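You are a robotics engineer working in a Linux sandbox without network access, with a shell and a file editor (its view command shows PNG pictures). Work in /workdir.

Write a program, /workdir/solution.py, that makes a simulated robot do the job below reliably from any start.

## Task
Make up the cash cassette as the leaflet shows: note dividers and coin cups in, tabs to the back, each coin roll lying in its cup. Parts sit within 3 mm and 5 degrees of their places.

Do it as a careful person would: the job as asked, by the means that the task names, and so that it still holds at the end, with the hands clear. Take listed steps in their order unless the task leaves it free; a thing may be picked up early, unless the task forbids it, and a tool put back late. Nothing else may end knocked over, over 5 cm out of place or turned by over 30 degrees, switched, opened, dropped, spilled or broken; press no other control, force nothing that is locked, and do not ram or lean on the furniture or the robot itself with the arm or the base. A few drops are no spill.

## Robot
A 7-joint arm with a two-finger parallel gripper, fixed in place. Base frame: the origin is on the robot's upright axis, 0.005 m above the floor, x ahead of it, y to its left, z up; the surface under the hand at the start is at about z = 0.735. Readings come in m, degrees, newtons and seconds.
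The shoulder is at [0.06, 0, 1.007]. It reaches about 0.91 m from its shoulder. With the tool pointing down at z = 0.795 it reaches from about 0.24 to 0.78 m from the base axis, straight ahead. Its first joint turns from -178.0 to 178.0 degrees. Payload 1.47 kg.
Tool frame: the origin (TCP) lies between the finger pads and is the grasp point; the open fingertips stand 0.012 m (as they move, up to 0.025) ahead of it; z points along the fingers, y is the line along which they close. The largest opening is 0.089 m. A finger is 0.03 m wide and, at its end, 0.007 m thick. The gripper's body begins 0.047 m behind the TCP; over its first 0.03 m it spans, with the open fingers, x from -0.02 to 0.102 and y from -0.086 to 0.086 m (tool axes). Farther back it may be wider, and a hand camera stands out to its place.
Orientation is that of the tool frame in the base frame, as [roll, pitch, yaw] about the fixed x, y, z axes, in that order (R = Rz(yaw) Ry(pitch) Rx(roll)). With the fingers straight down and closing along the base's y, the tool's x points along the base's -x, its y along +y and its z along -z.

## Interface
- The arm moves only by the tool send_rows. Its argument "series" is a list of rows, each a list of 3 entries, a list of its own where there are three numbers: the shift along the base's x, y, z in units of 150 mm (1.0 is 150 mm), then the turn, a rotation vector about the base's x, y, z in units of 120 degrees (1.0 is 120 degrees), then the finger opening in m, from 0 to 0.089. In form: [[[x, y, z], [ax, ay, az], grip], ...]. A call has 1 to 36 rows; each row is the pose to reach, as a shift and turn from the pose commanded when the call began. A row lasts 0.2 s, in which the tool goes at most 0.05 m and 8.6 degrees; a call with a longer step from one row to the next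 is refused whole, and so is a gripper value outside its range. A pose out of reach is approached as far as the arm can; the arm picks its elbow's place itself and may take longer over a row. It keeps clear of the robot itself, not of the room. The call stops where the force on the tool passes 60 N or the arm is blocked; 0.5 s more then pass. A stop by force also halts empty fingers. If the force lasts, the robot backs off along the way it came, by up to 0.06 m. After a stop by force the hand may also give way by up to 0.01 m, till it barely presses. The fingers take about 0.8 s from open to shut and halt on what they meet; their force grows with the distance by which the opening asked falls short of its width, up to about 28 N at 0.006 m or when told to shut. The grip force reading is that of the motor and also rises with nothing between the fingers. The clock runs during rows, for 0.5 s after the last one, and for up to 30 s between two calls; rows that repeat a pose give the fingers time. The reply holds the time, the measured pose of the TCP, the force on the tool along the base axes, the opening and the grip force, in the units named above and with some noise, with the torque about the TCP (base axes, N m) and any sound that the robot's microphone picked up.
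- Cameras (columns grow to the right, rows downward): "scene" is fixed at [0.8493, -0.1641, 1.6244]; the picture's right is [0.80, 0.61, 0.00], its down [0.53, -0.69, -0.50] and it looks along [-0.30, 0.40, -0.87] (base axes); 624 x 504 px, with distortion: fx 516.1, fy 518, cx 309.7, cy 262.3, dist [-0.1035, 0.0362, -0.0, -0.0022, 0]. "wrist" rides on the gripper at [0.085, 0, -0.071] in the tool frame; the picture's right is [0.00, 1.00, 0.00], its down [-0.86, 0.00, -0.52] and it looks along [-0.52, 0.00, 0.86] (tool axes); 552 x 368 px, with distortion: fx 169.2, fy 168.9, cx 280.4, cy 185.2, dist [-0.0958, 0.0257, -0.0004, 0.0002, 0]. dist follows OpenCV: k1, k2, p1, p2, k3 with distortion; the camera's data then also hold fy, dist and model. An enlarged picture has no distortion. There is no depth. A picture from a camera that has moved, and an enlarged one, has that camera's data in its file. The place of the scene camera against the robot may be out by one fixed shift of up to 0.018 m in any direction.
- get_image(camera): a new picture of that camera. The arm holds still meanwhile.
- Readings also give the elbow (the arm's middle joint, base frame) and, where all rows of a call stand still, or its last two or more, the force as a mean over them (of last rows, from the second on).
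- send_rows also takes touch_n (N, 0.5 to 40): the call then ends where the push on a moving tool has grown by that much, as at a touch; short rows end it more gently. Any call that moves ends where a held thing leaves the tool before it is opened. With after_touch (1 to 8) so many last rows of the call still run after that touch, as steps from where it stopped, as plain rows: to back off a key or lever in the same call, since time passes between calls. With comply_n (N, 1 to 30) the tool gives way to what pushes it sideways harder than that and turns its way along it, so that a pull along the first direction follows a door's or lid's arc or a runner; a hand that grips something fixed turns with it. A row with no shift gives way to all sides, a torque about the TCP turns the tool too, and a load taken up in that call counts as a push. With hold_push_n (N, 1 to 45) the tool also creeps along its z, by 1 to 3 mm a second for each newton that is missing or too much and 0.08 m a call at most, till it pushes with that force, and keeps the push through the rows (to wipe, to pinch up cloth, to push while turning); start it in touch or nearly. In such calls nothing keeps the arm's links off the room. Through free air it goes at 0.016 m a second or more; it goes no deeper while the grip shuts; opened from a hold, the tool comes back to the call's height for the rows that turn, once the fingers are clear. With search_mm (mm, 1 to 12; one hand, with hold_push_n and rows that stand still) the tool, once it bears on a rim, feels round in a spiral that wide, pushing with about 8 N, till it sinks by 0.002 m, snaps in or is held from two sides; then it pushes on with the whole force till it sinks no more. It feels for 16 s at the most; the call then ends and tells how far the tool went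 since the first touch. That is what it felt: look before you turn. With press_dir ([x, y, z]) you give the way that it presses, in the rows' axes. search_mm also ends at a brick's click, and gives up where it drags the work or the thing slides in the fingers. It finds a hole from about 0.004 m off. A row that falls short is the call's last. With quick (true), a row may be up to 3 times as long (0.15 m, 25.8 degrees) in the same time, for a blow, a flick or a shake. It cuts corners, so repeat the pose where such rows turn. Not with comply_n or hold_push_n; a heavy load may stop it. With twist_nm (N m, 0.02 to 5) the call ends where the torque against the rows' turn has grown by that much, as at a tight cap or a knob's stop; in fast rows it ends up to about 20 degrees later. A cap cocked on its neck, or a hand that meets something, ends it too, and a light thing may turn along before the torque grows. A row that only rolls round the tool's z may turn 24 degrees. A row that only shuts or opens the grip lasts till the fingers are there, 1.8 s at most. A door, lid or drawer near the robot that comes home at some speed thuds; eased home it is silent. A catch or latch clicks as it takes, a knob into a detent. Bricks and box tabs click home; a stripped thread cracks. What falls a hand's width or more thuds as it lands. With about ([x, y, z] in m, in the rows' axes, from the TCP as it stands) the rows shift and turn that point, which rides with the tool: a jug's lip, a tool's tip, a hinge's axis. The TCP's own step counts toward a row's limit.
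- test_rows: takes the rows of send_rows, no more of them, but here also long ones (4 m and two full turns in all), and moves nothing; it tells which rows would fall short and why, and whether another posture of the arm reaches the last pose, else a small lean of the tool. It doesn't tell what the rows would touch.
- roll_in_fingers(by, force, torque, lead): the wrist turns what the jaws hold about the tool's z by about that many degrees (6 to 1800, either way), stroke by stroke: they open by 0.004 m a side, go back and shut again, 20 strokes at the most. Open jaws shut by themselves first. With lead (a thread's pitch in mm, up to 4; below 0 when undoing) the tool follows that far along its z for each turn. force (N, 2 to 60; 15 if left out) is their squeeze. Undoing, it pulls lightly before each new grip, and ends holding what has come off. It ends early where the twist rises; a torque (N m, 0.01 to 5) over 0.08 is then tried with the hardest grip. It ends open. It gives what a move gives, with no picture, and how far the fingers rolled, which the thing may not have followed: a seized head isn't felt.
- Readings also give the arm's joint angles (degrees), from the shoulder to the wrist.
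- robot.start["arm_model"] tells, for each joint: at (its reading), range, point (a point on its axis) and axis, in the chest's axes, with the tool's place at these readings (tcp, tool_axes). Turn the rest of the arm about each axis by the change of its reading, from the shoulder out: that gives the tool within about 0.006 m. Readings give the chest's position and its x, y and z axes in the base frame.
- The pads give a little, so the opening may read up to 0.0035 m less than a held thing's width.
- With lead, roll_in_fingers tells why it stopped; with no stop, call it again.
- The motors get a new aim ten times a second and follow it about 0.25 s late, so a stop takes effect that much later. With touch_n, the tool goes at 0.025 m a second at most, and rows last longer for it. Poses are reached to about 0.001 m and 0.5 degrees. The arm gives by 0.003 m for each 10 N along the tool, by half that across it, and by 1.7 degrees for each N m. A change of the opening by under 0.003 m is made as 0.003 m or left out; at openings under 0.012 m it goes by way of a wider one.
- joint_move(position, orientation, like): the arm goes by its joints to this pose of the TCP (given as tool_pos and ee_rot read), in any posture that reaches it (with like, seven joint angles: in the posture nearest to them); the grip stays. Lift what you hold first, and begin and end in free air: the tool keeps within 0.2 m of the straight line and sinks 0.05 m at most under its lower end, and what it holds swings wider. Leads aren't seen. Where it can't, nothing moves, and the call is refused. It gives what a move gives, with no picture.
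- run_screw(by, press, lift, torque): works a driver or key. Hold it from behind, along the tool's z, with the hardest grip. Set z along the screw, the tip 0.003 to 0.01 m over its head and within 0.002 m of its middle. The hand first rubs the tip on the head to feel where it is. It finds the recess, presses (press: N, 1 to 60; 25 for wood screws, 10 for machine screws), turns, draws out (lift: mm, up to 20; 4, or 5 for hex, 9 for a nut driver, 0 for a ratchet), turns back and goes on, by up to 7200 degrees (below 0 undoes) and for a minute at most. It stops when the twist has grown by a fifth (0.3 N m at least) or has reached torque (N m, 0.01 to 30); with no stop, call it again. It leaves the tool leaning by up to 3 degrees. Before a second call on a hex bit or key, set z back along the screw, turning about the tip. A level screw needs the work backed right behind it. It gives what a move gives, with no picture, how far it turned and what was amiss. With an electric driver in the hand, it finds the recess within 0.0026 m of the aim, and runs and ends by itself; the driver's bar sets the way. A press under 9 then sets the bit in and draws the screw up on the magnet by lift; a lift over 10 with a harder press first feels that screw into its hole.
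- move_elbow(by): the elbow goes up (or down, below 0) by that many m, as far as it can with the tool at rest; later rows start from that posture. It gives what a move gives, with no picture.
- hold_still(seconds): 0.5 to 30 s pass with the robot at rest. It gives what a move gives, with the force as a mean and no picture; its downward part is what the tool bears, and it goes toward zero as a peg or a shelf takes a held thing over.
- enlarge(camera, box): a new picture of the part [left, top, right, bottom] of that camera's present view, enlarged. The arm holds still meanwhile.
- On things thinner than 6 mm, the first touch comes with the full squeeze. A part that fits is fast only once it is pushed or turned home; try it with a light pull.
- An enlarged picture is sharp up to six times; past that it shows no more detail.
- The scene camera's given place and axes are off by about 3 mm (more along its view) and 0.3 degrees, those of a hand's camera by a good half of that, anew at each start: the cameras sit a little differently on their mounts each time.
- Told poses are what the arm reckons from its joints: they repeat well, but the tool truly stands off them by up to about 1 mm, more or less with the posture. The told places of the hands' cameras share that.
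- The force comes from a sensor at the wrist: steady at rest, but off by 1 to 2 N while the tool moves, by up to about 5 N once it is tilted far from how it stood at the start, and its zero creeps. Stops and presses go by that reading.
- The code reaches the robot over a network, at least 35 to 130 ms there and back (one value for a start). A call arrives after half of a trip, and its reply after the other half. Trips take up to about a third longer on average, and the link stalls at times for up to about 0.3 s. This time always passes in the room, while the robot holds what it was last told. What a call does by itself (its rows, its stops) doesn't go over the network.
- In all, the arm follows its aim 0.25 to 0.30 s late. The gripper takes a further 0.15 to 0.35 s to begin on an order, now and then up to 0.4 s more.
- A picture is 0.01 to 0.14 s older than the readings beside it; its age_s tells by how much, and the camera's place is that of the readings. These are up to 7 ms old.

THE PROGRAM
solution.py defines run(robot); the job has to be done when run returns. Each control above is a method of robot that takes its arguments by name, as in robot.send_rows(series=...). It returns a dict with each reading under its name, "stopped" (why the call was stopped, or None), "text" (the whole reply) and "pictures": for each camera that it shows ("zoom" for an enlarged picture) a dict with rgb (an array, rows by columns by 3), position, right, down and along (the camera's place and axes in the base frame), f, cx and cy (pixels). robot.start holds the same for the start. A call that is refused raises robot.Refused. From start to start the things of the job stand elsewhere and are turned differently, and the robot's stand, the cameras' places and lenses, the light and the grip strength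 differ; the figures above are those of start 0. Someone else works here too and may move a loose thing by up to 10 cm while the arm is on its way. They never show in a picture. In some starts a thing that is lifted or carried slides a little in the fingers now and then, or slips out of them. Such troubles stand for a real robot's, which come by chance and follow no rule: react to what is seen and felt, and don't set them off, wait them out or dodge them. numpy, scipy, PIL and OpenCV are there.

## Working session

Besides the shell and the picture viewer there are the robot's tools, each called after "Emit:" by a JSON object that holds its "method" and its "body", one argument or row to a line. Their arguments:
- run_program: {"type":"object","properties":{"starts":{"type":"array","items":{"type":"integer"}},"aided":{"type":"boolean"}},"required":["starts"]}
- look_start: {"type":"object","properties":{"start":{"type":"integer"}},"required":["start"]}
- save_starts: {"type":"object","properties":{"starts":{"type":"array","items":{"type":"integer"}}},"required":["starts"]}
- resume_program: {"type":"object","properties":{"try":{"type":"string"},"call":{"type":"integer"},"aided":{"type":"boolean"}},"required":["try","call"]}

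Start 0 reads:
clock: 0.0
tool_pos: [0.452, 0.0989, 0.9794]
ee_rot: [-179.9, 0.0, 180.0]
contact_force: [0.0, 0.0, 0.0]
ft_torque: [0.0, 0.0, 0.0]
gripper_width: 0.089
gripper_force: 0.0
joint angles: [92.4, -37.9, -64.7, 126.2, -35.1, 75.4, -136.5]
elbow: [0.1141, -0.1602, 1.2521]
chest position: [-0.0, 0.0001, 1.0069]
chest axes: [[1.0, 0.0003, 0.0], [-0.0003, 1.0, 0.0], [0.0, 0.0, 1.0]]
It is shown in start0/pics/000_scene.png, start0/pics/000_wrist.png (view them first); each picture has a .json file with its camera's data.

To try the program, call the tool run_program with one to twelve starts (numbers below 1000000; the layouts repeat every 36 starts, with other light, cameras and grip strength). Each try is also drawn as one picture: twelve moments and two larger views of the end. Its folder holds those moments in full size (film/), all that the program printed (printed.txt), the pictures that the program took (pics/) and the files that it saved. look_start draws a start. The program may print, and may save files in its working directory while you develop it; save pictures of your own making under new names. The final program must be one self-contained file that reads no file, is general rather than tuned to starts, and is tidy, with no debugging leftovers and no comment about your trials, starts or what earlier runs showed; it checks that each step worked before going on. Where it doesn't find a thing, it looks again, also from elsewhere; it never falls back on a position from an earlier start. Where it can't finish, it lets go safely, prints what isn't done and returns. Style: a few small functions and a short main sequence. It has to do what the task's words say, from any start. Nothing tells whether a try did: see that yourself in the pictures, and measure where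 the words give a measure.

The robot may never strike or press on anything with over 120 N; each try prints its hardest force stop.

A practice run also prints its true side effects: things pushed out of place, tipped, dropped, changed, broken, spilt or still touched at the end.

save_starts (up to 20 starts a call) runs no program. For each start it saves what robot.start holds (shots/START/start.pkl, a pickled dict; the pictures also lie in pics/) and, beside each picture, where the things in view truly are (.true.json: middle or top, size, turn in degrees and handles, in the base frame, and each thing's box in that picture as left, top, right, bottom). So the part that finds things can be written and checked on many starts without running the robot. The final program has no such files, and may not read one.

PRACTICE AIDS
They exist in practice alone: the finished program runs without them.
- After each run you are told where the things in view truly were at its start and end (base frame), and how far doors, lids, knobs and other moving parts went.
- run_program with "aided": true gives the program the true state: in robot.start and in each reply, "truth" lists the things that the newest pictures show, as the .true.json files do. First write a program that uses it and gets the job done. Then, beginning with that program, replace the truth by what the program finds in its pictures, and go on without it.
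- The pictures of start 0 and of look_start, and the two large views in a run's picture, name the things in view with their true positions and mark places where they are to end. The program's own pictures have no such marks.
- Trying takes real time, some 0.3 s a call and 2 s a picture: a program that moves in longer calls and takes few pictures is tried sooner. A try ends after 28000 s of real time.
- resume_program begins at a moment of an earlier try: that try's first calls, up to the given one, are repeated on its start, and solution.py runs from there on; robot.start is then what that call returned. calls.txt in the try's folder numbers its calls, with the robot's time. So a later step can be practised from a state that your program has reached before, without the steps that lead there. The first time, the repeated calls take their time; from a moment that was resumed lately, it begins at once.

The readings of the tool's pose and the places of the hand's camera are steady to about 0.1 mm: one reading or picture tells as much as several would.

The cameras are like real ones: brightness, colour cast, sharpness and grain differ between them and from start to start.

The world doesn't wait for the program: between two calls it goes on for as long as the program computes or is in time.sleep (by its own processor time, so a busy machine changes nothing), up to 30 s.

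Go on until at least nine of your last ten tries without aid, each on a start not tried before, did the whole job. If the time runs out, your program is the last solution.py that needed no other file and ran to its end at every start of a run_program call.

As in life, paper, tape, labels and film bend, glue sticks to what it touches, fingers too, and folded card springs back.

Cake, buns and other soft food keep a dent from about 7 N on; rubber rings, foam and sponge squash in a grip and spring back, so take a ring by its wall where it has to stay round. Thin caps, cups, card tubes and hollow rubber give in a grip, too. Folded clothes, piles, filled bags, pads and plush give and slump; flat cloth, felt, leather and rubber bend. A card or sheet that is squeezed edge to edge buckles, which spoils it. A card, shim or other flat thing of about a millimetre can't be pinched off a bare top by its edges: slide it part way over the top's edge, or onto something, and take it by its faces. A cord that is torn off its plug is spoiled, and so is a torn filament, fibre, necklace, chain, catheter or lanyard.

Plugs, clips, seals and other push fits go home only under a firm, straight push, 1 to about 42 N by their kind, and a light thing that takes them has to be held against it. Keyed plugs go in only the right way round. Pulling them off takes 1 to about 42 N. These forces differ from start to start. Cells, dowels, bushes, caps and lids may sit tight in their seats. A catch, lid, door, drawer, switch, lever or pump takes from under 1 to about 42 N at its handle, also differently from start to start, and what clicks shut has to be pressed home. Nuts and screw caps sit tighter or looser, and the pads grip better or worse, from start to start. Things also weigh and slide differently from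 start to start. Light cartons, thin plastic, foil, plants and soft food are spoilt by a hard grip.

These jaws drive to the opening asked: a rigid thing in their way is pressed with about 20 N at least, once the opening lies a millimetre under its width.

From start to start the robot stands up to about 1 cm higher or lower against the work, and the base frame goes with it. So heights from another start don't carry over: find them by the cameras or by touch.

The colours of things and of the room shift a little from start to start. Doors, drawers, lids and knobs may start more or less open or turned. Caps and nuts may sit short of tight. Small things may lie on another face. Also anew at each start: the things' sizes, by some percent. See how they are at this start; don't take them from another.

```bash
cd /workdir && ls -laR . | head -50 && cat start0/pics/*.json
```

```text
.:
total 16
drwxr-xr-x  4 agent agent 4096 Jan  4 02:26 .
drwxr-xr-x 22 root  root  4096 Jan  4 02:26 ..
drwxr-xr-x  2 agent agent 4096 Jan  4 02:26 pics
drwxr-xr-x  3 agent agent 4096 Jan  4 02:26 start0

./pics:
total 8
drwxr-xr-x 2 agent agent 4096 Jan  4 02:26 .
drwxr-xr-x 4 agent agent 4096 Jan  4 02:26 ..

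./start0:
total 12
drwxr-xr-x 3 agent agent 4096 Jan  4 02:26 .
drwxr-xr-x 4 agent agent 4096 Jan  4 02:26 ..
drwxr-xr-x 2 agent agent 4096 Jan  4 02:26 pics

./start0/pics:
total 844
drwxr-xr-x 2 agent agent   4096 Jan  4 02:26 .
drwxr-xr-x 3 agent agent   4096 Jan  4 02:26 ..
-rw-r--r-- 1 agent agent    274 Jan  1  1970 000_scene.json
-rw-r--r-- 1 agent agent 484311 Jan  1  1970 000_scene.png
-rw-r--r-- 1 agent agent    274 Jan  1  1970 000_wrist.json
-rw-r--r-- 1 agent agent 358057 Jan  1  1970 000_wrist.png
{"position": [0.8493, -0.1641, 1.6244], "right": [0.7955, 0.6059, 0.0], "down": [0.5259, -0.6905, -0.4966], "along": [-0.3009, 0.3951, -0.868], "f": 516.1, "cx": 309.7, "cy": 262.3, "fy": 518.0, "dist": [-0.1035, 0.0362, -0.0, -0.0022, 0], "model": "radial", "age_s": 0.049}{"position": [0.3654, 0.0987, 1.0498], "right": [-0.0008, 1.0, 0.0001], "down": [0.8562, 0.0007, 0.5167], "along": [0.5167, 0.0005, -0.8562], "f": 169.2, "cx": 280.4, "cy": 185.2, "fy": 168.9, "dist": [-0.0958, 0.0257, -0.0004, 0.0002, 0], "model": "radial", "age_s": 0.052}
```

View /workdir/start0/pics/000_scene.png

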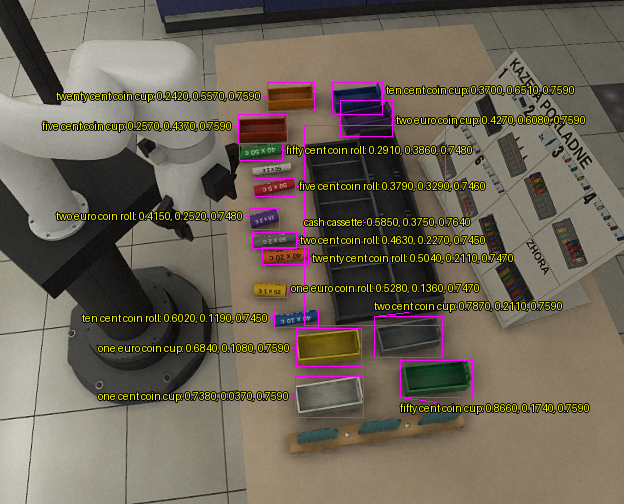

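View /workdir/start0/pics/000_wrist.png

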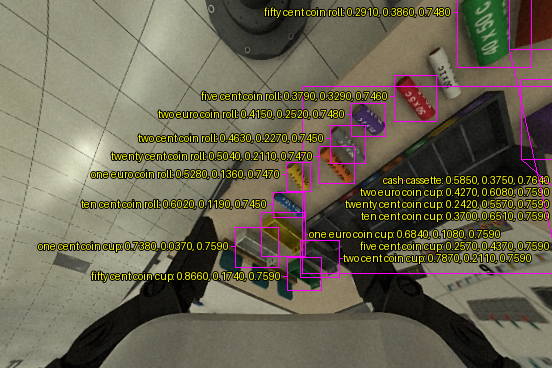

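Emit:
{"method": "save_starts", "body": {
  "starts": [0,1,2,3,4,5,6,7,8,9,10,11,12,13,14,15,16,17,18,19]
}}

```text
shots/0: start.pkl, pics/000_scene.true.json, pics/000_wrist.true.json
shots/1: start.pkl, pics/000_scene.true.json, pics/000_wrist.true.json
shots/2: start.pkl, pics/000_scene.true.json, pics/000_wrist.true.json
shots/3: start.pkl, pics/000_scene.true.json, pics/000_wrist.true.json
shots/4: start.pkl, pics/000_scene.true.json, pics/000_wrist.true.json
shots/5: start.pkl, pics/000_scene.true.json, pics/000_wrist.true.json
shots/6: start.pkl, pics/000_scene.true.json, pics/000_wrist.true.json
shots/7: start.pkl, pics/000_scene.true.json, pics/000_wrist.true.json
shots/8: start.pkl, pics/000_scene.true.json, pics/000_wrist.true.json
shots/9: start.pkl, pics/000_scene.true.json, pics/000_wrist.true.json
shots/10: start.pkl, pics/000_scene.true.json, pics/000_wrist.true.json
shots/11: start.pkl, pics/000_scene.true.json, pics/000_wrist.true.json
shots/12: start.pkl, pics/000_scene.true.json, pics/000_wrist.true.json
shots/13: start.pkl, pics/000_scene.true.json, pics/000_wrist.true.json
shots/14: start.pkl, pics/000_scene.true.json, pics/000_wrist.true.json
shots/15: start.pkl, pics/000_scene.true.json, pics/000_wrist.true.json
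shots/16: start.pkl, pics/000_scene.true.json, pics/000_wrist.true.json
shots/17: start.pkl, pics/000_scene.true.json, pics/000_wrist.true.json
shots/18: start.pkl, pics/000_scene.true.json, pics/000_wrist.true.json
shots/19: start.pkl, pics/000_scene.true.json, pics/000_wrist.true.json
```

```bash
cd /workdir && ls -R shots | head -30; cat shots/0/pics/*scene*.true.json; nproc; free -g; python3 -c "import cv2, scipy, numpy; print(cv2.__version__, scipy.__version__, numpy.__version__)"; pip list 2>/dev/null
```

```text
shots:
0
1
10
11
12
13
14
15
16
17
18
19
2
3
4
5
6
7
8
9

shots/0:
pics
start.pkl

shots/0/pics:
000_scene.json
000_scene.png
000_scene.true.json
{"time_s": 0.0, "things": [{"name": "cash cassette", "centre": [0.585, 0.375, 0.764], "size": [0.425, 0.196, 0.057], "yaw": -45.0, "tilt": 0, "foot_top_z": [0.735, 0.792], "box": [304, 125, 445, 325]}, {"name": "two euro coin cup", "centre": [0.427, 0.608, 0.759], "size": [0.047, 0.108, 0.049], "yaw": -37.0, "tilt": 0, "foot_top_z": [0.735, 0.784], "box": [340, 100, 392, 136]}, {"name": "two euro coin roll", "centre": [0.415, 0.252, 0.748], "size": [0.026, 0.057, 0.026], "yaw": -34.0, "tilt": 0, "foot_top_z": [0.735, 0.762], "box": [249, 208, 279, 229]}, {"name": "one euro coin cup", "centre": [0.684, 0.108, 0.759], "size": [0.047, 0.108, 0.049], "yaw": -47.0, "tilt": 0, "foot_top_z": [0.735, 0.784], "box": [296, 328, 361, 366]}, {"name": "one euro coin roll", "centre": [0.528, 0.136, 0.747], "size": [0.024, 0.06, 0.024], "yaw": -56.0, "tilt": 0, "foot_top_z": [0.735, 0.759], "box": [253, 283, 287, 297]}, {"name": "fifty cent coin cup", "centre": [0.866, 0.174, 0.759], "size": [0.047, 0.108, 0.049], "yaw": -48.0, "tilt": 0, "foot_top_z": [0.735, 0.784], "box": [400, 360, 472, 397]}, {"name": "fifty cent coin roll",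 "centre": [0.291, 0.386, 0.748], "size": [0.025, 0.097, 0.025], "yaw": -42.0, "tilt": 0, "foot_top_z": [0.735, 0.76], "box": [239, 143, 282, 160]}, {"name": "twenty cent coin cup", "centre": [0.242, 0.557, 0.759], "size": [0.047, 0.108, 0.049], "yaw": -48.0, "tilt": 0, "foot_top_z": [0.735, 0.784], "box": [267, 82, 314, 111]}, {"name": "twenty cent coin roll", "centre": [0.504, 0.211, 0.747], "size": [0.023, 0.088, 0.023], "yaw": -46.0, "tilt": 0, "foot_top_z": [0.735, 0.758], "box": [262, 247, 308, 264]}, {"name": "ten cent coin cup", "centre": [0.37, 0.651, 0.759], "size": [0.047, 0.108, 0.049], "yaw": -43.0, "tilt": 0, "foot_top_z": [0.735, 0.784], "box": [332, 82, 382, 114]}, {"name": "ten cent coin roll", "centre": [0.602, 0.119, 0.745], "size": [0.02, 0.079, 0.02], "yaw": -43.0, "tilt": 0, "foot_top_z": [0.735, 0.756], "box": [274, 309, 318, 327]}, {"name": "five cent coin cup", "centre": [0.257, 0.437, 0.759], "size": [0.047, 0.108, 0.049], "yaw": -50.0, "tilt": 0, "foot_top_z": [0.735, 0.784], "box": [238, 114, 287, 143]}, {"name": "five cent coin roll", "centre": [0.379, 0.329, 0.746], "size": [0.022, 0.086, 0.022], "yaw": -37.0, "tilt": 0, "foot_top_z": [0.735, 0.757], "box": [253, 178, 295, 196]}, {"name": "two cent coin cup", "centre": [0.787, 0.211, 0.759], "size": [0.047, 0.108, 0.049], "yaw": -42.0, "tilt": 0, "foot_top_z": [0.735, 0.784], "box": [374, 316, 442, 357]}, {"name": "two cent coin roll", "centre": [0.463, 0.227, 0.745], "size": [0.02, 0.086, 0.02], "yaw": -43.0, "tilt": 0, "foot_top_z": [0.735, 0.755], "box": [252, 232, 296, 248]}, {"name": "one cent coin cup", "centre": [0.738, 0.037, 0.759], "size": [0.047, 0.108, 0.049], "yaw": -44.0, "tilt": 0, "foot_top_z": [0.735, 0.784], "box": [295, 376, 363, 417]}]}2
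               total        used        free      shared  buff/cache   available
Mem:               3           0           3           0           0           3
Swap:              0           0           0
4.12.0 1.16.1 2.3.5
```

Emit:
{"method": "save_starts", "body": {
  "starts": [20,21,22,23,24,25,26,27,28,29,30,31,32,33,34,35]
}}

```text
shots/20: start.pkl, pics/000_scene.true.json, pics/000_wrist.true.json
shots/21: start.pkl, pics/000_scene.true.json, pics/000_wrist.true.json
shots/22: start.pkl, pics/000_scene.true.json, pics/000_wrist.true.json
shots/23: start.pkl, pics/000_scene.true.json, pics/000_wrist.true.json
shots/24: start.pkl, pics/000_scene.true.json, pics/000_wrist.true.json
shots/25: start.pkl, pics/000_scene.true.json, pics/000_wrist.true.json
shots/26: start.pkl, pics/000_scene.true.json, pics/000_wrist.true.json
shots/27: start.pkl, pics/000_scene.true.json, pics/000_wrist.true.json
shots/28: start.pkl, pics/000_scene.true.json, pics/000_wrist.true.json
shots/29: start.pkl, pics/000_scene.true.json, pics/000_wrist.true.json
shots/30: start.pkl, pics/000_scene.true.json, pics/000_wrist.true.json
shots/31: start.pkl, pics/000_scene.true.json, pics/000_wrist.true.json
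shots/32: start.pkl, pics/000_scene.true.json, pics/000_wrist.true.json
shots/33: start.pkl, pics/000_scene.true.json, pics/000_wrist.true.json
shots/34: start.pkl, pics/000_scene.true.json, pics/000_wrist.true.json
shots/35: start.pkl, pics/000_scene.true.json, pics/000_wrist.true.json
```

```bash
cd /workdir && python3 -c "
import pickle
d=pickle.load(open('shots/0/start.pkl','rb'))
for k,v in d.items():
    if k=='pictures':
        for c,p in v.items():
            print(c,{kk:(vv if kk!='rgb' else vv.shape) for kk,vv in p.items()})
    else: print(k,v)
"
python3 -c "
import json
for t in json.load(open('shots/0/pics/000_wrist.true.json'))['things']: print(t)
"
mkdir -p v; python3 -c "
from PIL import Image
for k in range(3):
    W=Image.new('RGB',(624*3,504*2))
    for i in range(6):
        W.paste(Image.open(f'shots/{k*6+i}/pics/000_scene.png'),((i%3)*624,(i//3)*504))
    W.save(f'v/m{k}.png')
"
```

```text
stopped None
text clock: 0.0
tool_pos: [0.452, 0.0989, 0.9794]
ee_rot: [-179.9, 0.0, 180.0]
contact_force: [0.0, 0.0, 0.0]
ft_torque: [0.0, 0.0, 0.0]
gripper_width: 0.089
gripper_force: 0.0
joint angles: [92.4, -37.9, -64.7, 126.2, -35.1, 75.4, -136.5]
elbow: [0.1141, -0.1602, 1.2521]
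chest position: [-0.0, 0.0001, 1.0069]
chest axes: [[1.0, 0.0003, 0.0], [-0.0003, 1.0, 0.0], [0.0, 0.0, 1.0]]
clock 0.0
tool_pos [0.452, 0.0989, 0.9794]
ee_rot [-179.9, 0.0, 180.0]
contact_force [0.0, 0.0, 0.0]
ft_torque [0.0, 0.0, 0.0]
gripper_width 0.089
gripper_force 0.0
joint angles [92.4, -37.9, -64.7, 126.2, -35.1, 75.4, -136.5]
elbow [0.1141, -0.1602, 1.2521]
chest position [-0.0, 0.0001, 1.0069]
chest axes [[1.0, 0.0003, 0.0], [-0.0003, 1.0, 0.0], [0.0, 0.0, 1.0]]
scene {'position': array([ 0.8493, -0.1641,  1.6244]), 'right': array([0.7955, 0.6059, 0.    ]), 'down': array([ 0.5259, -0.6905, -0.4966]), 'along': array([-0.3009,  0.3951, -0.868 ]), 'f': 516.1, 'cx': 309.7, 'cy': 262.3, 'fy': 518.0, 'dist': array([-0.1035,  0.0362, -0.    , -0.0022,  0.    ]), 'model': 'radial', 'age_s': 0.049, 'rgb': (504, 624, 3)}
wrist {'position': array([0.3654, 0.0987, 1.0498]), 'right': array([-8.e-04,  1.e+00,  1.e-04]), 'down': array([8.562e-01, 7.000e-04, 5.167e-01]), 'along': array([ 5.167e-01,  5.000e-04, -8.562e-01]), 'f': 169.2, 'cx': 280.4, 'cy': 185.2, 'fy': 168.9, 'dist': array([-0.0958,  0.0257, -0.0004,  0.0002,  0.    ]), 'model': 'radial', 'age_s': 0.052, 'rgb': (368, 552, 3)}
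arm_model {'at': [92.45, -37.92, -64.68, 126.22, -35.12, 75.36, -136.48], 'range': [[-175.0, 175.0], [-116.0, 118.0], [-175.0, 175.0], [-3.0, 181.0], [-175.0, 175.0], [-95.0, 178.0], [-175.0, 175.0]], 'point': [[0.06, 0.0, 0.0], [0.06, 0.0, 0.0], [0.0677, -0.1799, 0.2311], [0.1143, -0.1602, 0.2449], [0.3969, 0.0467, 0.2193], [0.3969, 0.0467, 0.2193], [0.452, 0.0989, 0.1222]], 'axis': [[0.0, 0.0, 1.0], [-0.9991, -0.0427, 0.0], [0.0262, -0.614, 0.7889], [-0.4577, 0.6942, 0.5555], [0.7015, 0.6658, -0.254], [-0.6886, 0.7251, -0.001], [-0.0003, -0.0017, -1.0]], 'slides': [False, False, False, False, False, False, False], 'tcp': [0.452, 0.0986, -0.0276], 'tool_axes': [[-1.0, 0.0, 0.0003], [0.0, 1.0, -0.0017], [-0.0003, -0.0017, -1.0]]}
{'name': 'cash cassette', 'centre': [0.585, 0.375, 0.764], 'size': [0.425, 0.196, 0.057], 'yaw': -45.0, 'tilt': 0, 'foot_top_z': [0.735, 0.792], 'box': [302, 86, 554, 273]}
{'name': 'two euro coin cup', 'centre': [0.427, 0.608, 0.759], 'size': [0.047, 0.108, 0.049], 'yaw': -37.0, 'tilt': 0, 'foot_top_z': [0.735, 0.784], 'box': [521, 79, 673, 159]}
{'name': 'two euro coin roll', 'centre': [0.415, 0.252, 0.748], 'size': [0.026, 0.057, 0.026], 'yaw': -34.0, 'tilt': 0, 'foot_top_z': [0.735, 0.762], 'box': [351, 103, 385, 136]}
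{'name': 'one euro coin cup', 'centre': [0.684, 0.108, 0.759], 'size': [0.047, 0.108, 0.049], 'yaw': -47.0, 'tilt': 0, 'foot_top_z': [0.735, 0.784], 'box': [261, 212, 305, 256]}
{'name': 'one euro coin roll', 'centre': [0.528, 0.136, 0.747], 'size': [0.024, 0.06, 0.024], 'yaw': -56.0, 'tilt': 0, 'foot_top_z': [0.735, 0.759], 'box': [286, 162, 310, 191]}
{'name': 'fifty cent coin cup', 'centre': [0.866, 0.174, 0.759], 'size': [0.047, 0.108, 0.049], 'yaw': -48.0, 'tilt': 0, 'foot_top_z': [0.735, 0.784], 'box': [287, 257, 321, 290]}
{'name': 'fifty cent coin roll', 'centre': [0.291, 0.386, 0.748], 'size': [0.025, 0.097, 0.025], 'yaw': -42.0, 'tilt': 0, 'foot_top_z': [0.735, 0.76], 'box': [457, -37, 531, 67]}
{'name': 'twenty cent coin cup', 'centre': [0.242, 0.557, 0.759], 'size': [0.047, 0.108, 0.049], 'yaw': -48.0, 'tilt': 0, 'foot_top_z': [0.735, 0.784], 'box': [689, -205, 859, -5]}
{'name': 'twenty cent coin roll', 'centre': [0.504, 0.211, 0.747], 'size': [0.023, 0.088, 0.023], 'yaw': -46.0, 'tilt': 0, 'foot_top_z': [0.735, 0.758], 'box': [319, 146, 354, 183]}
{'name': 'ten cent coin cup', 'centre': [0.37, 0.651, 0.759], 'size': [0.047, 0.108, 0.049], 'yaw': -43.0, 'tilt': 0, 'foot_top_z': [0.735, 0.784], 'box': [605, 8, 740, 125]}
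{'name': 'ten cent coin roll', 'centre': [0.602, 0.119, 0.745], 'size': [0.02, 0.079, 0.02], 'yaw': -43.0, 'tilt': 0, 'foot_top_z': [0.735, 0.756], 'box': [273, 192, 304, 217]}
{'name': 'five cent coin cup', 'centre': [0.257, 0.437, 0.759], 'size': [0.047, 0.108, 0.049], 'yaw': -50.0, 'tilt': 0, 'foot_top_z': [0.735, 0.784], 'box': [509, -173, 783, 49]}
{'name': 'five cent coin roll', 'centre': [0.379, 0.329, 0.746], 'size': [0.022, 0.086, 0.022], 'yaw': -37.0, 'tilt': 0, 'foot_top_z': [0.735, 0.757], 'box': [394, 75, 436, 121]}
{'name': 'two cent coin cup', 'centre': [0.787, 0.211, 0.759], 'size': [0.047, 0.108, 0.049], 'yaw': -42.0, 'tilt': 0, 'foot_top_z': [0.735, 0.784], 'box': [300, 240, 339, 277]}
{'name': 'two cent coin roll', 'centre': [0.463, 0.227, 0.745], 'size': [0.02, 0.086, 0.02], 'yaw': -43.0, 'tilt': 0, 'foot_top_z': [0.735, 0.755], 'box': [330, 125, 365, 163]}
{'name': 'one cent coin cup', 'centre': [0.738, 0.037, 0.759], 'size': [0.047, 0.108, 0.049], 'yaw': -44.0, 'tilt': 0, 'foot_top_z': [0.735, 0.784], 'box': [235, 227, 278, 267]}
```

View /workdir/v/m0.png

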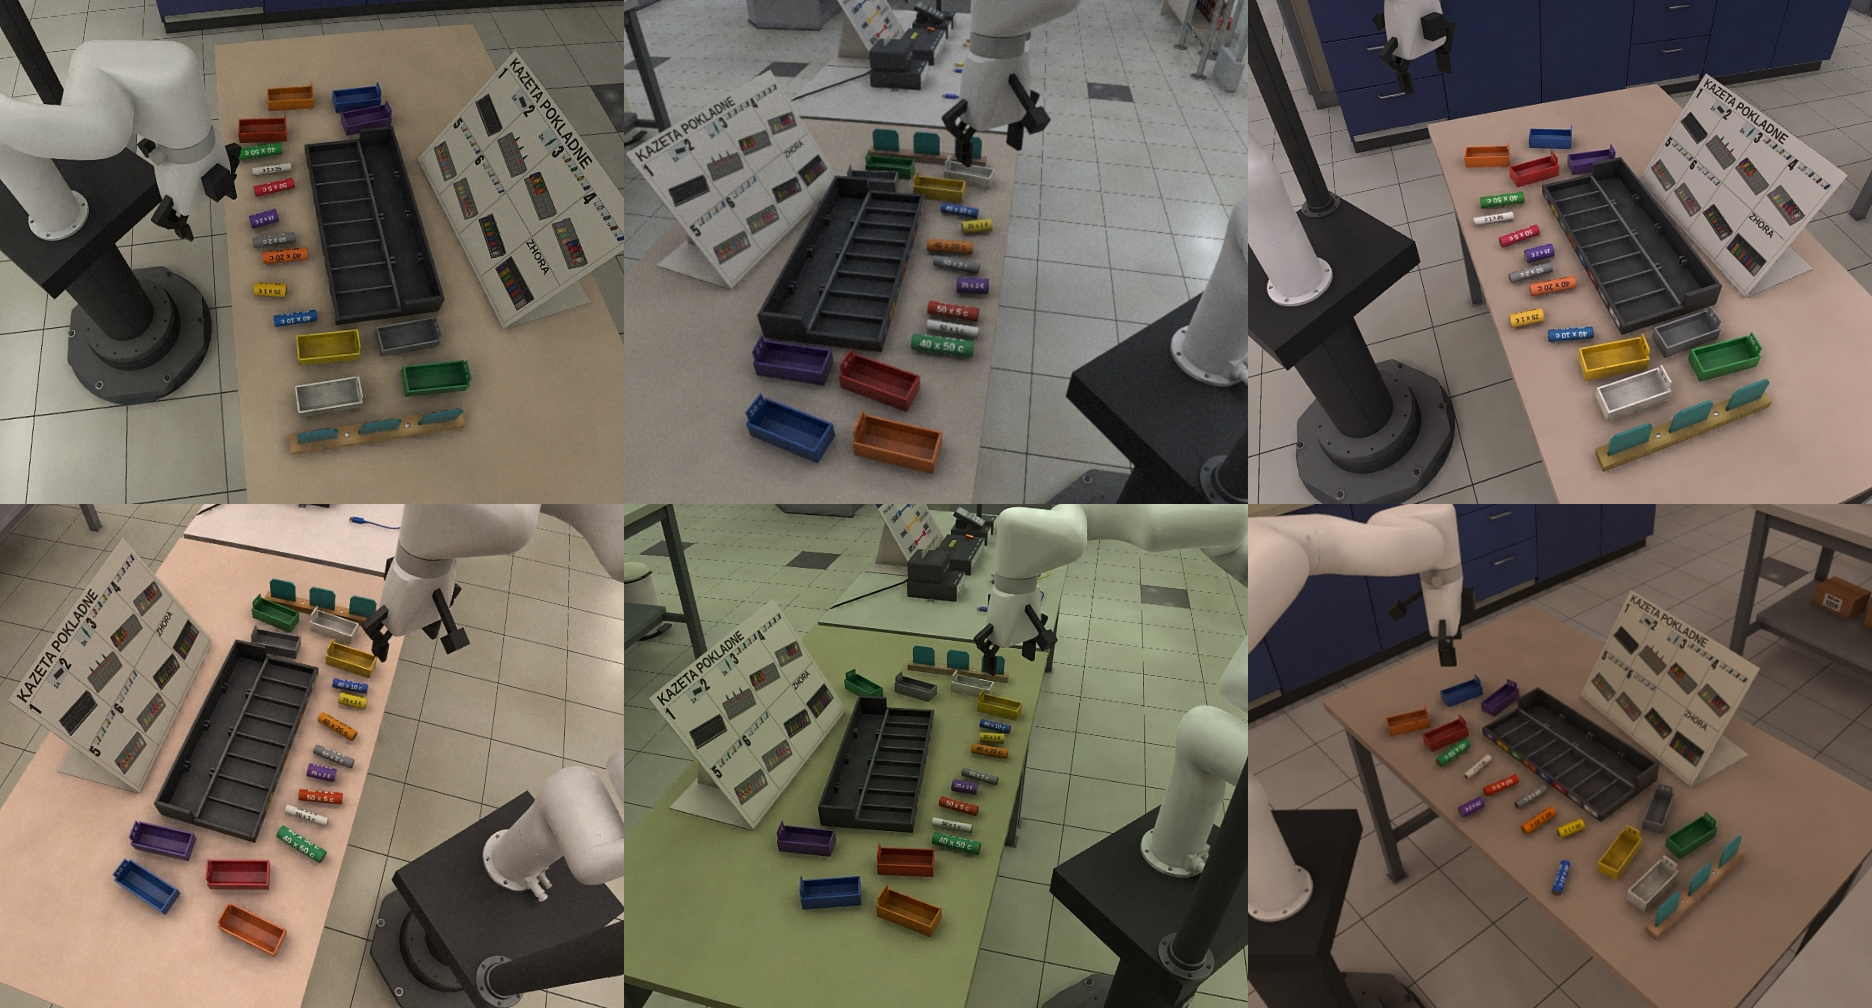

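```bash
cd /workdir && python3 -c "
from PIL import Image
for k in range(6):
    W=Image.new('RGB',(624*3,504*2))
    for i in range(6):
        W.paste(Image.open(f'shots/{k*6+i}/pics/000_scene.png'),((i%3)*624,(i//3)*504))
    W.save(f'v/m{k}.png')
"
python3 -c "
import json,pickle,numpy as np
for s in range(36):
    d=pickle.load(open(f'shots/{s}/start.pkl','rb'))
    T={}
    for c in ['scene','wrist']:
        for t in json.load(open(f'shots/{s}/pics/000_{c}.true.json'))['things']: T[t['name']]=t
    c=T.get('cash cassette')
    print(s,d['tool_pos'],d['ee_rot'],c['centre'],c['size'],c['yaw'],c['foot_top_z'],len(T),d['pictures']['scene']['position'],d['pictures']['scene']['f'],d['pictures']['wrist']['f'])
print(T.keys())
"
```

```text
0 [0.452, 0.0989, 0.9794] [-179.9, 0.0, 180.0] [0.585, 0.375, 0.764] [0.425, 0.196, 0.057] -45.0 [0.735, 0.792] 16 [ 0.8493 -0.1641  1.6244] 516.1 169.2
1 [0.4102, 0.2147, 1.0212] [179.9, 0.1, 180.0] [0.591, 0.381, 0.771] [0.438, 0.202, 0.058] -41.0 [0.742, 0.801] 16 [-0.1671  0.6961  1.4094] 531.7 169.2
2 [0.1412, 0.3424, 1.0561] [-179.9, 0.0, -179.9] [0.517, 0.468, 0.766] [0.431, 0.199, 0.058] -34.0 [0.737, 0.795] 16 [ 0.8688 -0.2452  1.4936] 511.5 169.2
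3 [0.3984, 0.1028, 1.1003] [180.0, 0.0, 179.9] [0.576, 0.336, 0.775] [0.445, 0.205, 0.059] -47.0 [0.745, 0.804] 16 [0.0041 0.5089 1.6746] 488.9 169.2
4 [0.4478, 0.1075, 1.005] [179.8, 0.1, -179.9] [0.602, 0.313, 0.759] [0.398, 0.184, 0.053] -41.0 [0.733, 0.786] 16 [-0.3512  0.8305  1.6023] 625.5 169.2
5 [0.3848, 0.362, 1.0416] [180.0, 0.0, 180.0] [0.612, 0.371, 0.764] [0.39, 0.18, 0.052] -48.0 [0.738, 0.79] 16 [ 0.5689 -0.7031  1.7035] 625.5 169.2
6 [0.4547, -0.0835, 1.0872] [179.9, -0.1, 179.8] [0.589, 0.358, 0.771] [0.388, 0.179, 0.052] -42.0 [0.745, 0.797] 16 [ 0.8225 -0.4803  1.4174] 515.3 169.2
7 [0.2412, 0.4385, 1.0465] [-180.0, 0.0, -179.9] [0.48, 0.482, 0.777] [0.45, 0.208, 0.06] -33.0 [0.747, 0.807] 16 [ 0.6181 -0.2313  1.6123] 555.1 169.2
8 [0.2156, 0.4285, 1.026] [-180.0, 0.0, -180.0] [0.626, 0.28, 0.77] [0.408, 0.189, 0.054] -52.0 [0.743, 0.798] 16 [ 0.7299 -0.7609  1.7378] 625.5 169.2
9 [0.3723, 0.0677, 1.0759] [-179.9, 0.1, 180.0] [0.554, 0.389, 0.777] [0.448, 0.207, 0.06] -43.0 [0.747, 0.807] 16 [-0.2137  0.3326  1.5987] 551.8 169.2
10 [0.3556, 0.3983, 1.0893] [180.0, 0.0, -180.0] [0.497, 0.454, 0.776] [0.451, 0.208, 0.06] -36.0 [0.746, 0.806] 16 [ 0.715  -0.3302  1.5037] 529.0 169.2
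11 [0.3807, -0.0903, 1.0839] [180.0, 0.0, -179.9] [0.631, 0.247, 0.767] [0.442, 0.204, 0.059] -55.0 [0.738, 0.797] 16 [0.061  0.5438 1.6577] 542.9 169.2
12 [0.2697, 0.3945, 1.074] [180.0, 0.0, 179.9] [0.649, 0.222, 0.767] [0.419, 0.194, 0.056] -64.0 [0.739, 0.795] 16 [ 0.8675 -0.5944  1.3671] 487.7 169.2
13 [0.4602, -0.0497, 1.074] [179.9, 0.0, -179.9] [0.643, 0.211, 0.762] [0.393, 0.182, 0.052] -63.0 [0.736, 0.788] 16 [ 0.7444 -0.3889  1.6289] 529.1 169.2
14 [0.4916, -0.0061, 1.0527] [180.0, 0.0, -179.9] [0.517, 0.466, 0.768] [0.4, 0.185, 0.053] -37.0 [0.741, 0.795] 16 [-0.6699  0.6756  1.5476] 625.5 169.2
15 [0.3895, 0.3587, 1.0752] [180.0, 0.0, 180.0] [0.637, 0.306, 0.774] [0.425, 0.196, 0.057] -50.0 [0.746, 0.803] 16 [ 0.8196 -0.4646  1.5007] 490.9 169.2
16 [0.452, -0.1014, 1.0036] [-179.9, 0.0, 180.0] [0.619, 0.269, 0.761] [0.452, 0.209, 0.06] -55.0 [0.731, 0.791] 16 [ 0.6929 -0.545   1.4832] 532.4 169.2
17 [0.4453, 0.2862, 1.0575] [-180.0, 0.0, 180.0] [0.601, 0.319, 0.775] [0.436, 0.201, 0.058] -49.0 [0.746, 0.804] 16 [ 0.8149 -0.4552  1.4865] 511.5 169.2
18 [0.2822, 0.3996, 0.9989] [180.0, 0.0, -180.0] [0.479, 0.479, 0.758] [0.388, 0.179, 0.052] -29.0 [0.732, 0.784] 16 [ 0.7637 -0.111   1.6897] 535.5 169.2
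19 [0.4613, 0.0412, 1.0264] [-179.9, 0.1, 180.0] [0.609, 0.334, 0.761] [0.401, 0.185, 0.053] -49.0 [0.734, 0.788] 16 [-0.0459  0.5939  1.5986] 519.4 169.2
20 [0.39, 0.3646, 1.07] [-180.0, 0.0, -180.0] [0.668, 0.23, 0.762] [0.403, 0.186, 0.054] -58.0 [0.736, 0.789] 16 [ 0.5132 -0.6296  1.4616] 548.8 169.2
21 [0.2702, 0.3848, 1.0417] [180.0, 0.0, -180.0] [0.594, 0.338, 0.766] [0.401, 0.185, 0.054] -44.0 [0.739, 0.793] 16 [ 0.3458 -0.8292  1.5779] 625.5 169.2
22 [0.3105, 0.3348, 1.0645] [-180.0, 0.0, 180.0] [0.64, 0.29, 0.775] [0.413, 0.191, 0.055] -53.0 [0.748, 0.803] 16 [ 0.4092 -0.5538  1.4192] 510.8 169.2
23 [0.3601, 0.2911, 1.091] [179.9, 0.1, -180.0] [0.49, 0.42, 0.776] [0.403, 0.186, 0.054] -35.0 [0.749, 0.803] 16 [ 0.7862 -0.3172  1.5577] 530.3 169.2
24 [0.3478, 0.3379, 0.9984] [180.0, 0.0, 179.9] [0.534, 0.425, 0.758] [0.408, 0.188, 0.054] -38.0 [0.731, 0.786] 16 [ 0.7518 -0.9103  2.0018] 625.5 169.2
25 [0.3674, 0.3875, 1.0833] [180.0, 0.0, 180.0] [0.448, 0.479, 0.76] [0.408, 0.188, 0.054] -29.0 [0.733, 0.788] 16 [ 1.0202 -0.1093  1.3866] 519.3 169.2
26 [0.4584, -0.0622, 1.0884] [179.9, -0.2, -180.0] [0.644, 0.216, 0.776] [0.428, 0.198, 0.057] -55.0 [0.748, 0.805] 16 [-0.1097  0.4893  1.5504] 550.1 169.2
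27 [0.4194, 0.3304, 1.0298] [180.0, 0.0, -180.0] [0.557, 0.4, 0.774] [0.395, 0.182, 0.053] -37.0 [0.747, 0.8] 16 [ 0.5165 -0.3576  1.5401] 502.8 169.2
28 [0.2583, 0.3908, 1.0294] [180.0, 0.0, -180.0] [0.565, 0.393, 0.775] [0.447, 0.206, 0.06] -42.0 [0.745, 0.805] 16 [ 0.6072 -0.7162  1.6972] 625.5 169.2
29 [0.4851, 0.2236, 0.9832] [-180.0, 0.0, -179.9] [0.483, 0.488, 0.765] [0.44, 0.203, 0.059] -32.0 [0.735, 0.794] 16 [-0.6955  0.3059  1.5222] 625.5 169.2
30 [0.359, 0.0162, 1.0903] [179.9, 0.0, 179.9] [0.599, 0.312, 0.763] [0.401, 0.185, 0.053] -46.0 [0.736, 0.79] 16 [ 0.7913 -0.5226  1.3551] 521.9 169.2
31 [0.2495, 0.3218, 1.0594] [-180.0, 0.0, -180.0] [0.507, 0.465, 0.771] [0.391, 0.181, 0.052] -40.0 [0.745, 0.797] 16 [ 0.7709 -0.1904  1.6402] 506.3 169.2
32 [0.2671, 0.4125, 1.0658] [-180.0, -0.1, 179.9] [0.47, 0.526, 0.775] [0.433, 0.2, 0.058] -31.0 [0.746, 0.804] 16 [ 0.7957 -0.286   1.387 ] 499.2 169.2
33 [0.1735, 0.3536, 1.0418] [-180.0, 0.0, -180.0] [0.536, 0.388, 0.764] [0.419, 0.194, 0.056] -42.0 [0.736, 0.792] 16 [ 0.7509 -0.3528  1.5814] 532.0 169.2
34 [0.4702, 0.253, 0.9948] [-179.9, 0.1, -180.0] [0.597, 0.251, 0.771] [0.399, 0.184, 0.053] -52.0 [0.744, 0.798] 16 [ 0.6763 -0.51    1.5206] 507.8 169.2
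35 [0.4631, -0.0003, 1.004] [-180.0, 0.0, -179.8] [0.591, 0.313, 0.777] [0.427, 0.197, 0.057] -52.0 [0.748, 0.805] 16 [ 0.8639 -0.2601  1.614 ] 513.1 169.2
dict_keys(['cash cassette', 'two euro coin cup', 'two euro coin roll', 'one euro coin cup', 'one euro coin roll', 'fifty cent coin cup', 'fifty cent coin roll', 'twenty cent coin cup', 'twenty cent coin roll', 'ten cent coin cup', 'ten cent coin roll', 'five cent coin cup', 'five cent coin roll', 'two cent coin cup', 'two cent coin roll', 'one cent coin cup'])
```

View /workdir/v/m1.png

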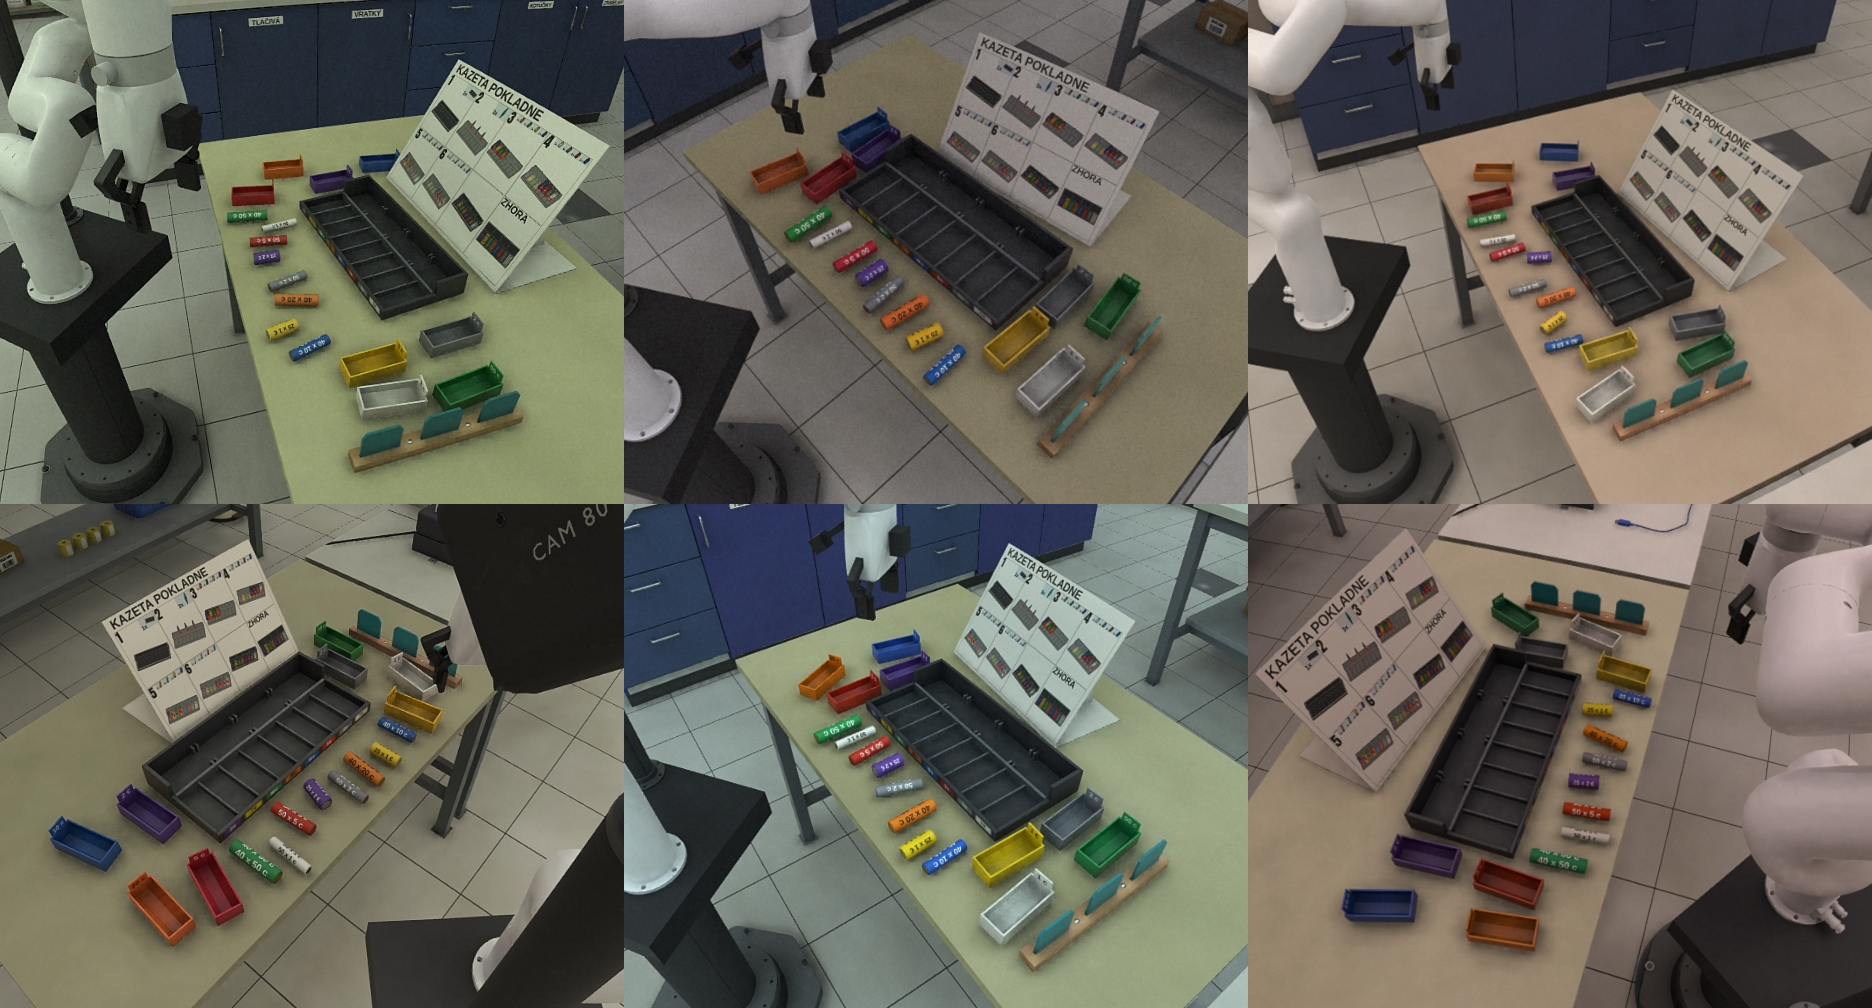

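```bash
cd /workdir && cat > solution.py <<'EOF'
def run(robot):
    for box in [[310,25,545,250],[340,40,440,140],[410,70,520,180],[310,110,410,210],[390,140,500,240],[215,130,455,335],[215,130,335,250],[330,210,455,335],[405,310,545,460],[350,260,520,420],[120,100,290,210],[155,200,350,390]]:
        r=robot.enlarge(camera="scene",box=box)
        p=r['pictures']['zoom']
        print({k:(v if k!='rgb' else v.shape) for k,v in p.items()}, r['clock'] if 'clock' in r else None)
    print(r['text'])
    print(r.get('truth'))
EOF
```

```text
(no output)
```

Emit:
{"method": "run_program", "body": {
  "starts": [7],
  "aided": true
}}

```text
start 7: the program ran to its end; ended at 1 s after 12 calls; force stops 0; side effects: none; picture: runs/003_start7/film.png
truly, at the start (base frame, m): cash cassette middle [0.48, 0.482, 0.777], turned -33.0 degrees; two euro coin cup middle [0.277, 0.665, 0.773], turned -29.0 degrees; two euro coin roll middle [0.362, 0.338, 0.761], turned -37.0 degrees; one euro coin cup middle [0.649, 0.251, 0.773], turned -36.0 degrees; one euro coin roll middle [0.49, 0.228, 0.76], turned -49.0 degrees; fifty cent coin cup middle [0.812, 0.358, 0.773], turned -27.0 degrees; fifty cent coin roll middle [0.2, 0.427, 0.76], turned -33.0 degrees; twenty cent coin cup middle [0.086, 0.548, 0.773], turned -45.0 degrees; twenty cent coin roll middle [0.444, 0.27, 0.759], turned -42.0 degrees; ten cent coin cup middle [0.227, 0.722, 0.773], turned -37.0 degrees; ten cent coin roll middle [0.537, 0.183, 0.758], turned -32.0 degrees; five cent coin cup middle [0.201, 0.552, 0.773], turned -31.0 degrees; five cent coin roll middle [0.318, 0.37, 0.759], turned -39.0 degrees; two cent coin cup middle [0.723, 0.361, 0.773], turned -32.0 degrees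; two cent coin roll middle [0.397, 0.299, 0.757], turned -29.0 degrees; one cent coin cup middle [0.715, 0.188, 0.773], turned -36.0 degrees
truly, at the end (base frame, m): cash cassette middle [0.48, 0.482, 0.777], turned -33.0 degrees; two euro coin cup middle [0.277, 0.665, 0.773], turned -29.0 degrees; two euro coin roll middle [0.362, 0.338, 0.761], turned -37.0 degrees; one euro coin cup middle [0.649, 0.251, 0.773], turned -36.0 degrees; one euro coin roll middle [0.49, 0.228, 0.76], turned -49.0 degrees; fifty cent coin cup middle [0.812, 0.358, 0.773], turned -27.0 degrees; fifty cent coin roll middle [0.2, 0.427, 0.76], turned -33.0 degrees; twenty cent coin cup middle [0.086, 0.548, 0.773], turned -45.0 degrees; twenty cent coin roll middle [0.444, 0.27, 0.759], turned -42.0 degrees; ten cent coin cup middle [0.227, 0.722, 0.773], turned -37.0 degrees; ten cent coin roll middle [0.537, 0.183, 0.758], turned -32.0 degrees; five cent coin cup middle [0.201, 0.552, 0.773], turned -31.0 degrees; five cent coin roll middle [0.318, 0.37, 0.759], turned -39.0 degrees; two cent coin cup middle [0.723, 0.361, 0.773], turned -32.0 degrees; two cent coin roll middle [0.397, 0.299, 0.757], turned -29.0 degrees; one cent coin cup middle [0.715, 0.188, 0.773], turned -36.0 degrees
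164.5, 'age_s': 0.058, 'rgb': (503, 624, 3)} None
2.63 times; it has an f, cx and cy of its own
[{'name': 'cash cassette', 'centre': [0.48, 0.482, 0.777], 'size': [0.45, 0.208, 0.06], 'yaw': -33.0, 'tilt': 0, 'foot_top_z': [0.747, 0.807]}, {'name': 'two euro coin cup', 'centre': [0.277, 0.665, 0.773], 'size': [0.049, 0.115, 0.051], 'yaw': -29.0, 'tilt': 0, 'foot_top_z': [0.747, 0.799]}, {'name': 'two euro coin roll', 'centre': [0.362, 0.338, 0.761], 'size': [0.028, 0.06, 0.028], 'yaw': -37.0, 'tilt': 0, 'foot_top_z': [0.747, 0.775]}, {'name': 'one euro coin cup', 'centre': [0.649, 0.251, 0.773], 'size': [0.049, 0.115, 0.051], 'yaw': -36.0, 'tilt': 0, 'foot_top_z': [0.747, 0.799]}, {'name': 'one euro coin roll', 'centre': [0.49, 0.228, 0.76], 'size': [0.025, 0.063, 0.025], 'yaw': -49.0, 'tilt': 0, 'foot_top_z': [0.747, 0.772]}, {'name': 'fifty cent coin cup', 'centre': [0.812, 0.358, 0.773], 'size': [0.049, 0.115, 0.051], 'yaw': -27.0, 'tilt': 0, 'foot_top_z': [0.747, 0.799]}, {'name': 'fifty cent coin roll', 'centre': [0.2, 0.427, 0.76], 'size': [0.026, 0.103, 0.026], 'yaw': -33.0, 'tilt': 0, 'foot_top_z': [0.747, 0.774]}, {'name': 'twenty cent coin cup', 'centre': [0.086, 0.548, 0.773], 'size': [0.049, 0.115, 0.051], 'yaw': -45.0, 'tilt': 0, 'foot_top_z': [0.747, 0.799]}, {'name': 'twenty cent coin roll', 'centre': [0.444, 0.27, 0.759], 'size': [0.024, 0.093, 0.024], 'yaw': -42.0, 'tilt': 0, 'foot_top_z': [0.747, 0.771]}, {'name': 'ten cent coin cup', 'centre': [0.227, 0.722, 0.773], 'size': [0.049, 0.115, 0.051], 'yaw': -37.0, 'tilt': 0, 'foot_top_z': [0.747, 0.799]}, {'name': 'ten cent coin roll', 'centre': [0.537, 0.183, 0.758], 'size': [0.022, 0.084, 0.022], 'yaw': -32.0, 'tilt': 0, 'foot_top_z': [0.747, 0.769]}, {'name': 'five cent coin cup', 'centre': [0.201, 0.552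, 0.773], 'size': [0.049, 0.115, 0.051], 'yaw': -31.0, 'tilt': 0, 'foot_top_z': [0.747, 0.799]}, {'name': 'five cent coin roll', 'centre': [0.318, 0.37, 0.759], 'size': [0.023, 0.091, 0.023], 'yaw': -39.0, 'tilt': 0, 'foot_top_z': [0.747, 0.77]}, {'name': 'two cent coin cup', 'centre': [0.723, 0.361, 0.773], 'size': [0.049, 0.115, 0.051], 'yaw': -32.0, 'tilt': 0, 'foot_top_z': [0.747, 0.799]}, {'name': 'two cent coin roll', 'centre': [0.397, 0.299, 0.757], 'size': [0.021, 0.091, 0.021], 'yaw': -29.0, 'tilt': 0, 'foot_top_z': [0.747, 0.768]}, {'name': 'one cent coin cup', 'centre': [0.715, 0.188, 0.773], 'size': [0.049, 0.115, 0.051], 'yaw': -36.0, 'tilt': 0, 'foot_top_z': [0.747, 0.799]}]
```

```bash
cd /workdir && ls -R runs/003_start7; cat runs/003_start7/calls.txt; head -c 1500 runs/003_start7/printed.txt; cat > mont.py <<'EOF'
import sys
from PIL import Image
def mont(files,out,cols=3,scale=1):
    ims=[Image.open(f).convert('RGB') if isinstance(f,str) else Image.fromarray(f) for f in files]
    if scale!=1: ims=[i.resize((int(i.width*scale),int(i.height*scale)),Image.LANCZOS) for i in ims]
    w=max(i.width for i in ims);h=max(i.height for i in ims)
    rows=(len(ims)+cols-1)//cols
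    W=Image.new('RGB',(w*min(cols,len(ims)),h*rows))
    for k,i in enumerate(ims): W.paste(i,((k%cols)*w,(k//cols)*h))
    W.save(out)
if __name__=='__main__':
    mont(sys.argv[4:],sys.argv[1],int(sys.argv[2]),float(sys.argv[3]))
EOF
f=(runs/003_start7/pics/*zoom*.png); python3 mont.py v/a.png 3 1 ${f[@]:0:6}; python3 mont.py v/b.png 3 1 ${f[@]:6:6}
```

```text
runs/003_start7:
calls.txt
film
film.png
pics
printed.txt
solution.py

runs/003_start7/film:
00_0s.png
01_0s.png
02_0s.png
03_0s.png
04_0s.png
05_0s.png
06_1s.png
07_1s.png
08_1s.png
09_1s.png
10_1s.png
11_1s.png

runs/003_start7/pics:
000_scene.json
000_scene.png
000_wrist.json
000_wrist.png
001_zoom.json
001_zoom.png
002_zoom.json
002_zoom.png
003_zoom.json
003_zoom.png
004_zoom.json
004_zoom.png
005_zoom.json
005_zoom.png
006_zoom.json
006_zoom.png
007_zoom.json
007_zoom.png
008_zoom.json
008_zoom.png
009_zoom.json
009_zoom.png
010_zoom.json
010_zoom.png
011_zoom.json
011_zoom.png
012_zoom.json
012_zoom.png
1 0.0 s enlarge
2 0.1 s enlarge
3 0.1 s enlarge
4 0.2 s enlarge
5 0.2 s enlarge
6 0.3 s enlarge
7 0.3 s enlarge
8 0.4 s enlarge
9 0.5 s enlarge
10 0.5 s enlarge
11 0.6 s enlarge
12 0.6 s enlarge
{'position': array([ 0.6181, -0.2313,  1.6123]), 'right': array([0.975 , 0.2221, 0.    ]), 'down': array([ 0.177 , -0.777 , -0.6041]), 'along': array([-0.1342,  0.589 , -0.7969]), 'f': 1197.1, 'cx': 47.7, 'cy': 529.3, 'age_s': 0.098, 'rgb': (503, 624, 3)} None
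{'position': array([ 0.6181, -0.2313,  1.6123]), 'right': array([0.975 , 0.2221, 0.    ]), 'down': array([ 0.177 , -0.777 , -0.6041]), 'along': array([-0.1342,  0.589 , -0.7969]), 'f': 2685.0, 'cx': -85.1, 'cy': 1095.8, 'age_s': 0.081, 'rgb': (503, 624, 3)} None
{'position': array([ 0.6181, -0.2313,  1.6123]), 'right': array([0.975 , 0.2221, 0.    ]), 'down': array([ 0.177 , -0.777 , -0.6041]), 'along': array([-0.1342,  0.589 , -0.7969]), 'f': 2437.3, 'cx': -385.4, 'cy': 865.2, 'age_s': 0.064, 'rgb': (503, 624, 3)} None
{'position': array([ 0.6181, -0.2313,  1.6123]), 'right': array([0.975 , 0.2221, 0.    ]), 'down': array([ 0.177 , -0.777 , -0.6041]), 'along': array([-0.1342,  0.589 , -0.7969]), 'f': 2752.5, 'cx': 59.1, 'cy': 761.4, 'age_s': 0.048, 'rgb': (503, 624, 3)} None
{'position': array([ 0.6181, -0.2313,  1.6123]), 'right': array([0.975 , 0.2221, 0.    ]), 'down': array([ 0.177 , -0.777 , -0.6041]), 'along': array([-0.1342,  0.589 , -0.7969]), 'f': 2740.7, 'cx': -366.1, 'cy': 612.9, 'age_s': 0.108, 'rgb': (503, 624, 3)} None
{'position': array([ 0.6181, -0.2313,  1.6123]), 'right': array([0.975 , 0.2221, 0.    ]), 'down': array([ 0.177 , -0.777 , -0.6041]), 'along': array([-0.1342,  0.589 , -0.7969]), 'f': 1349
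```

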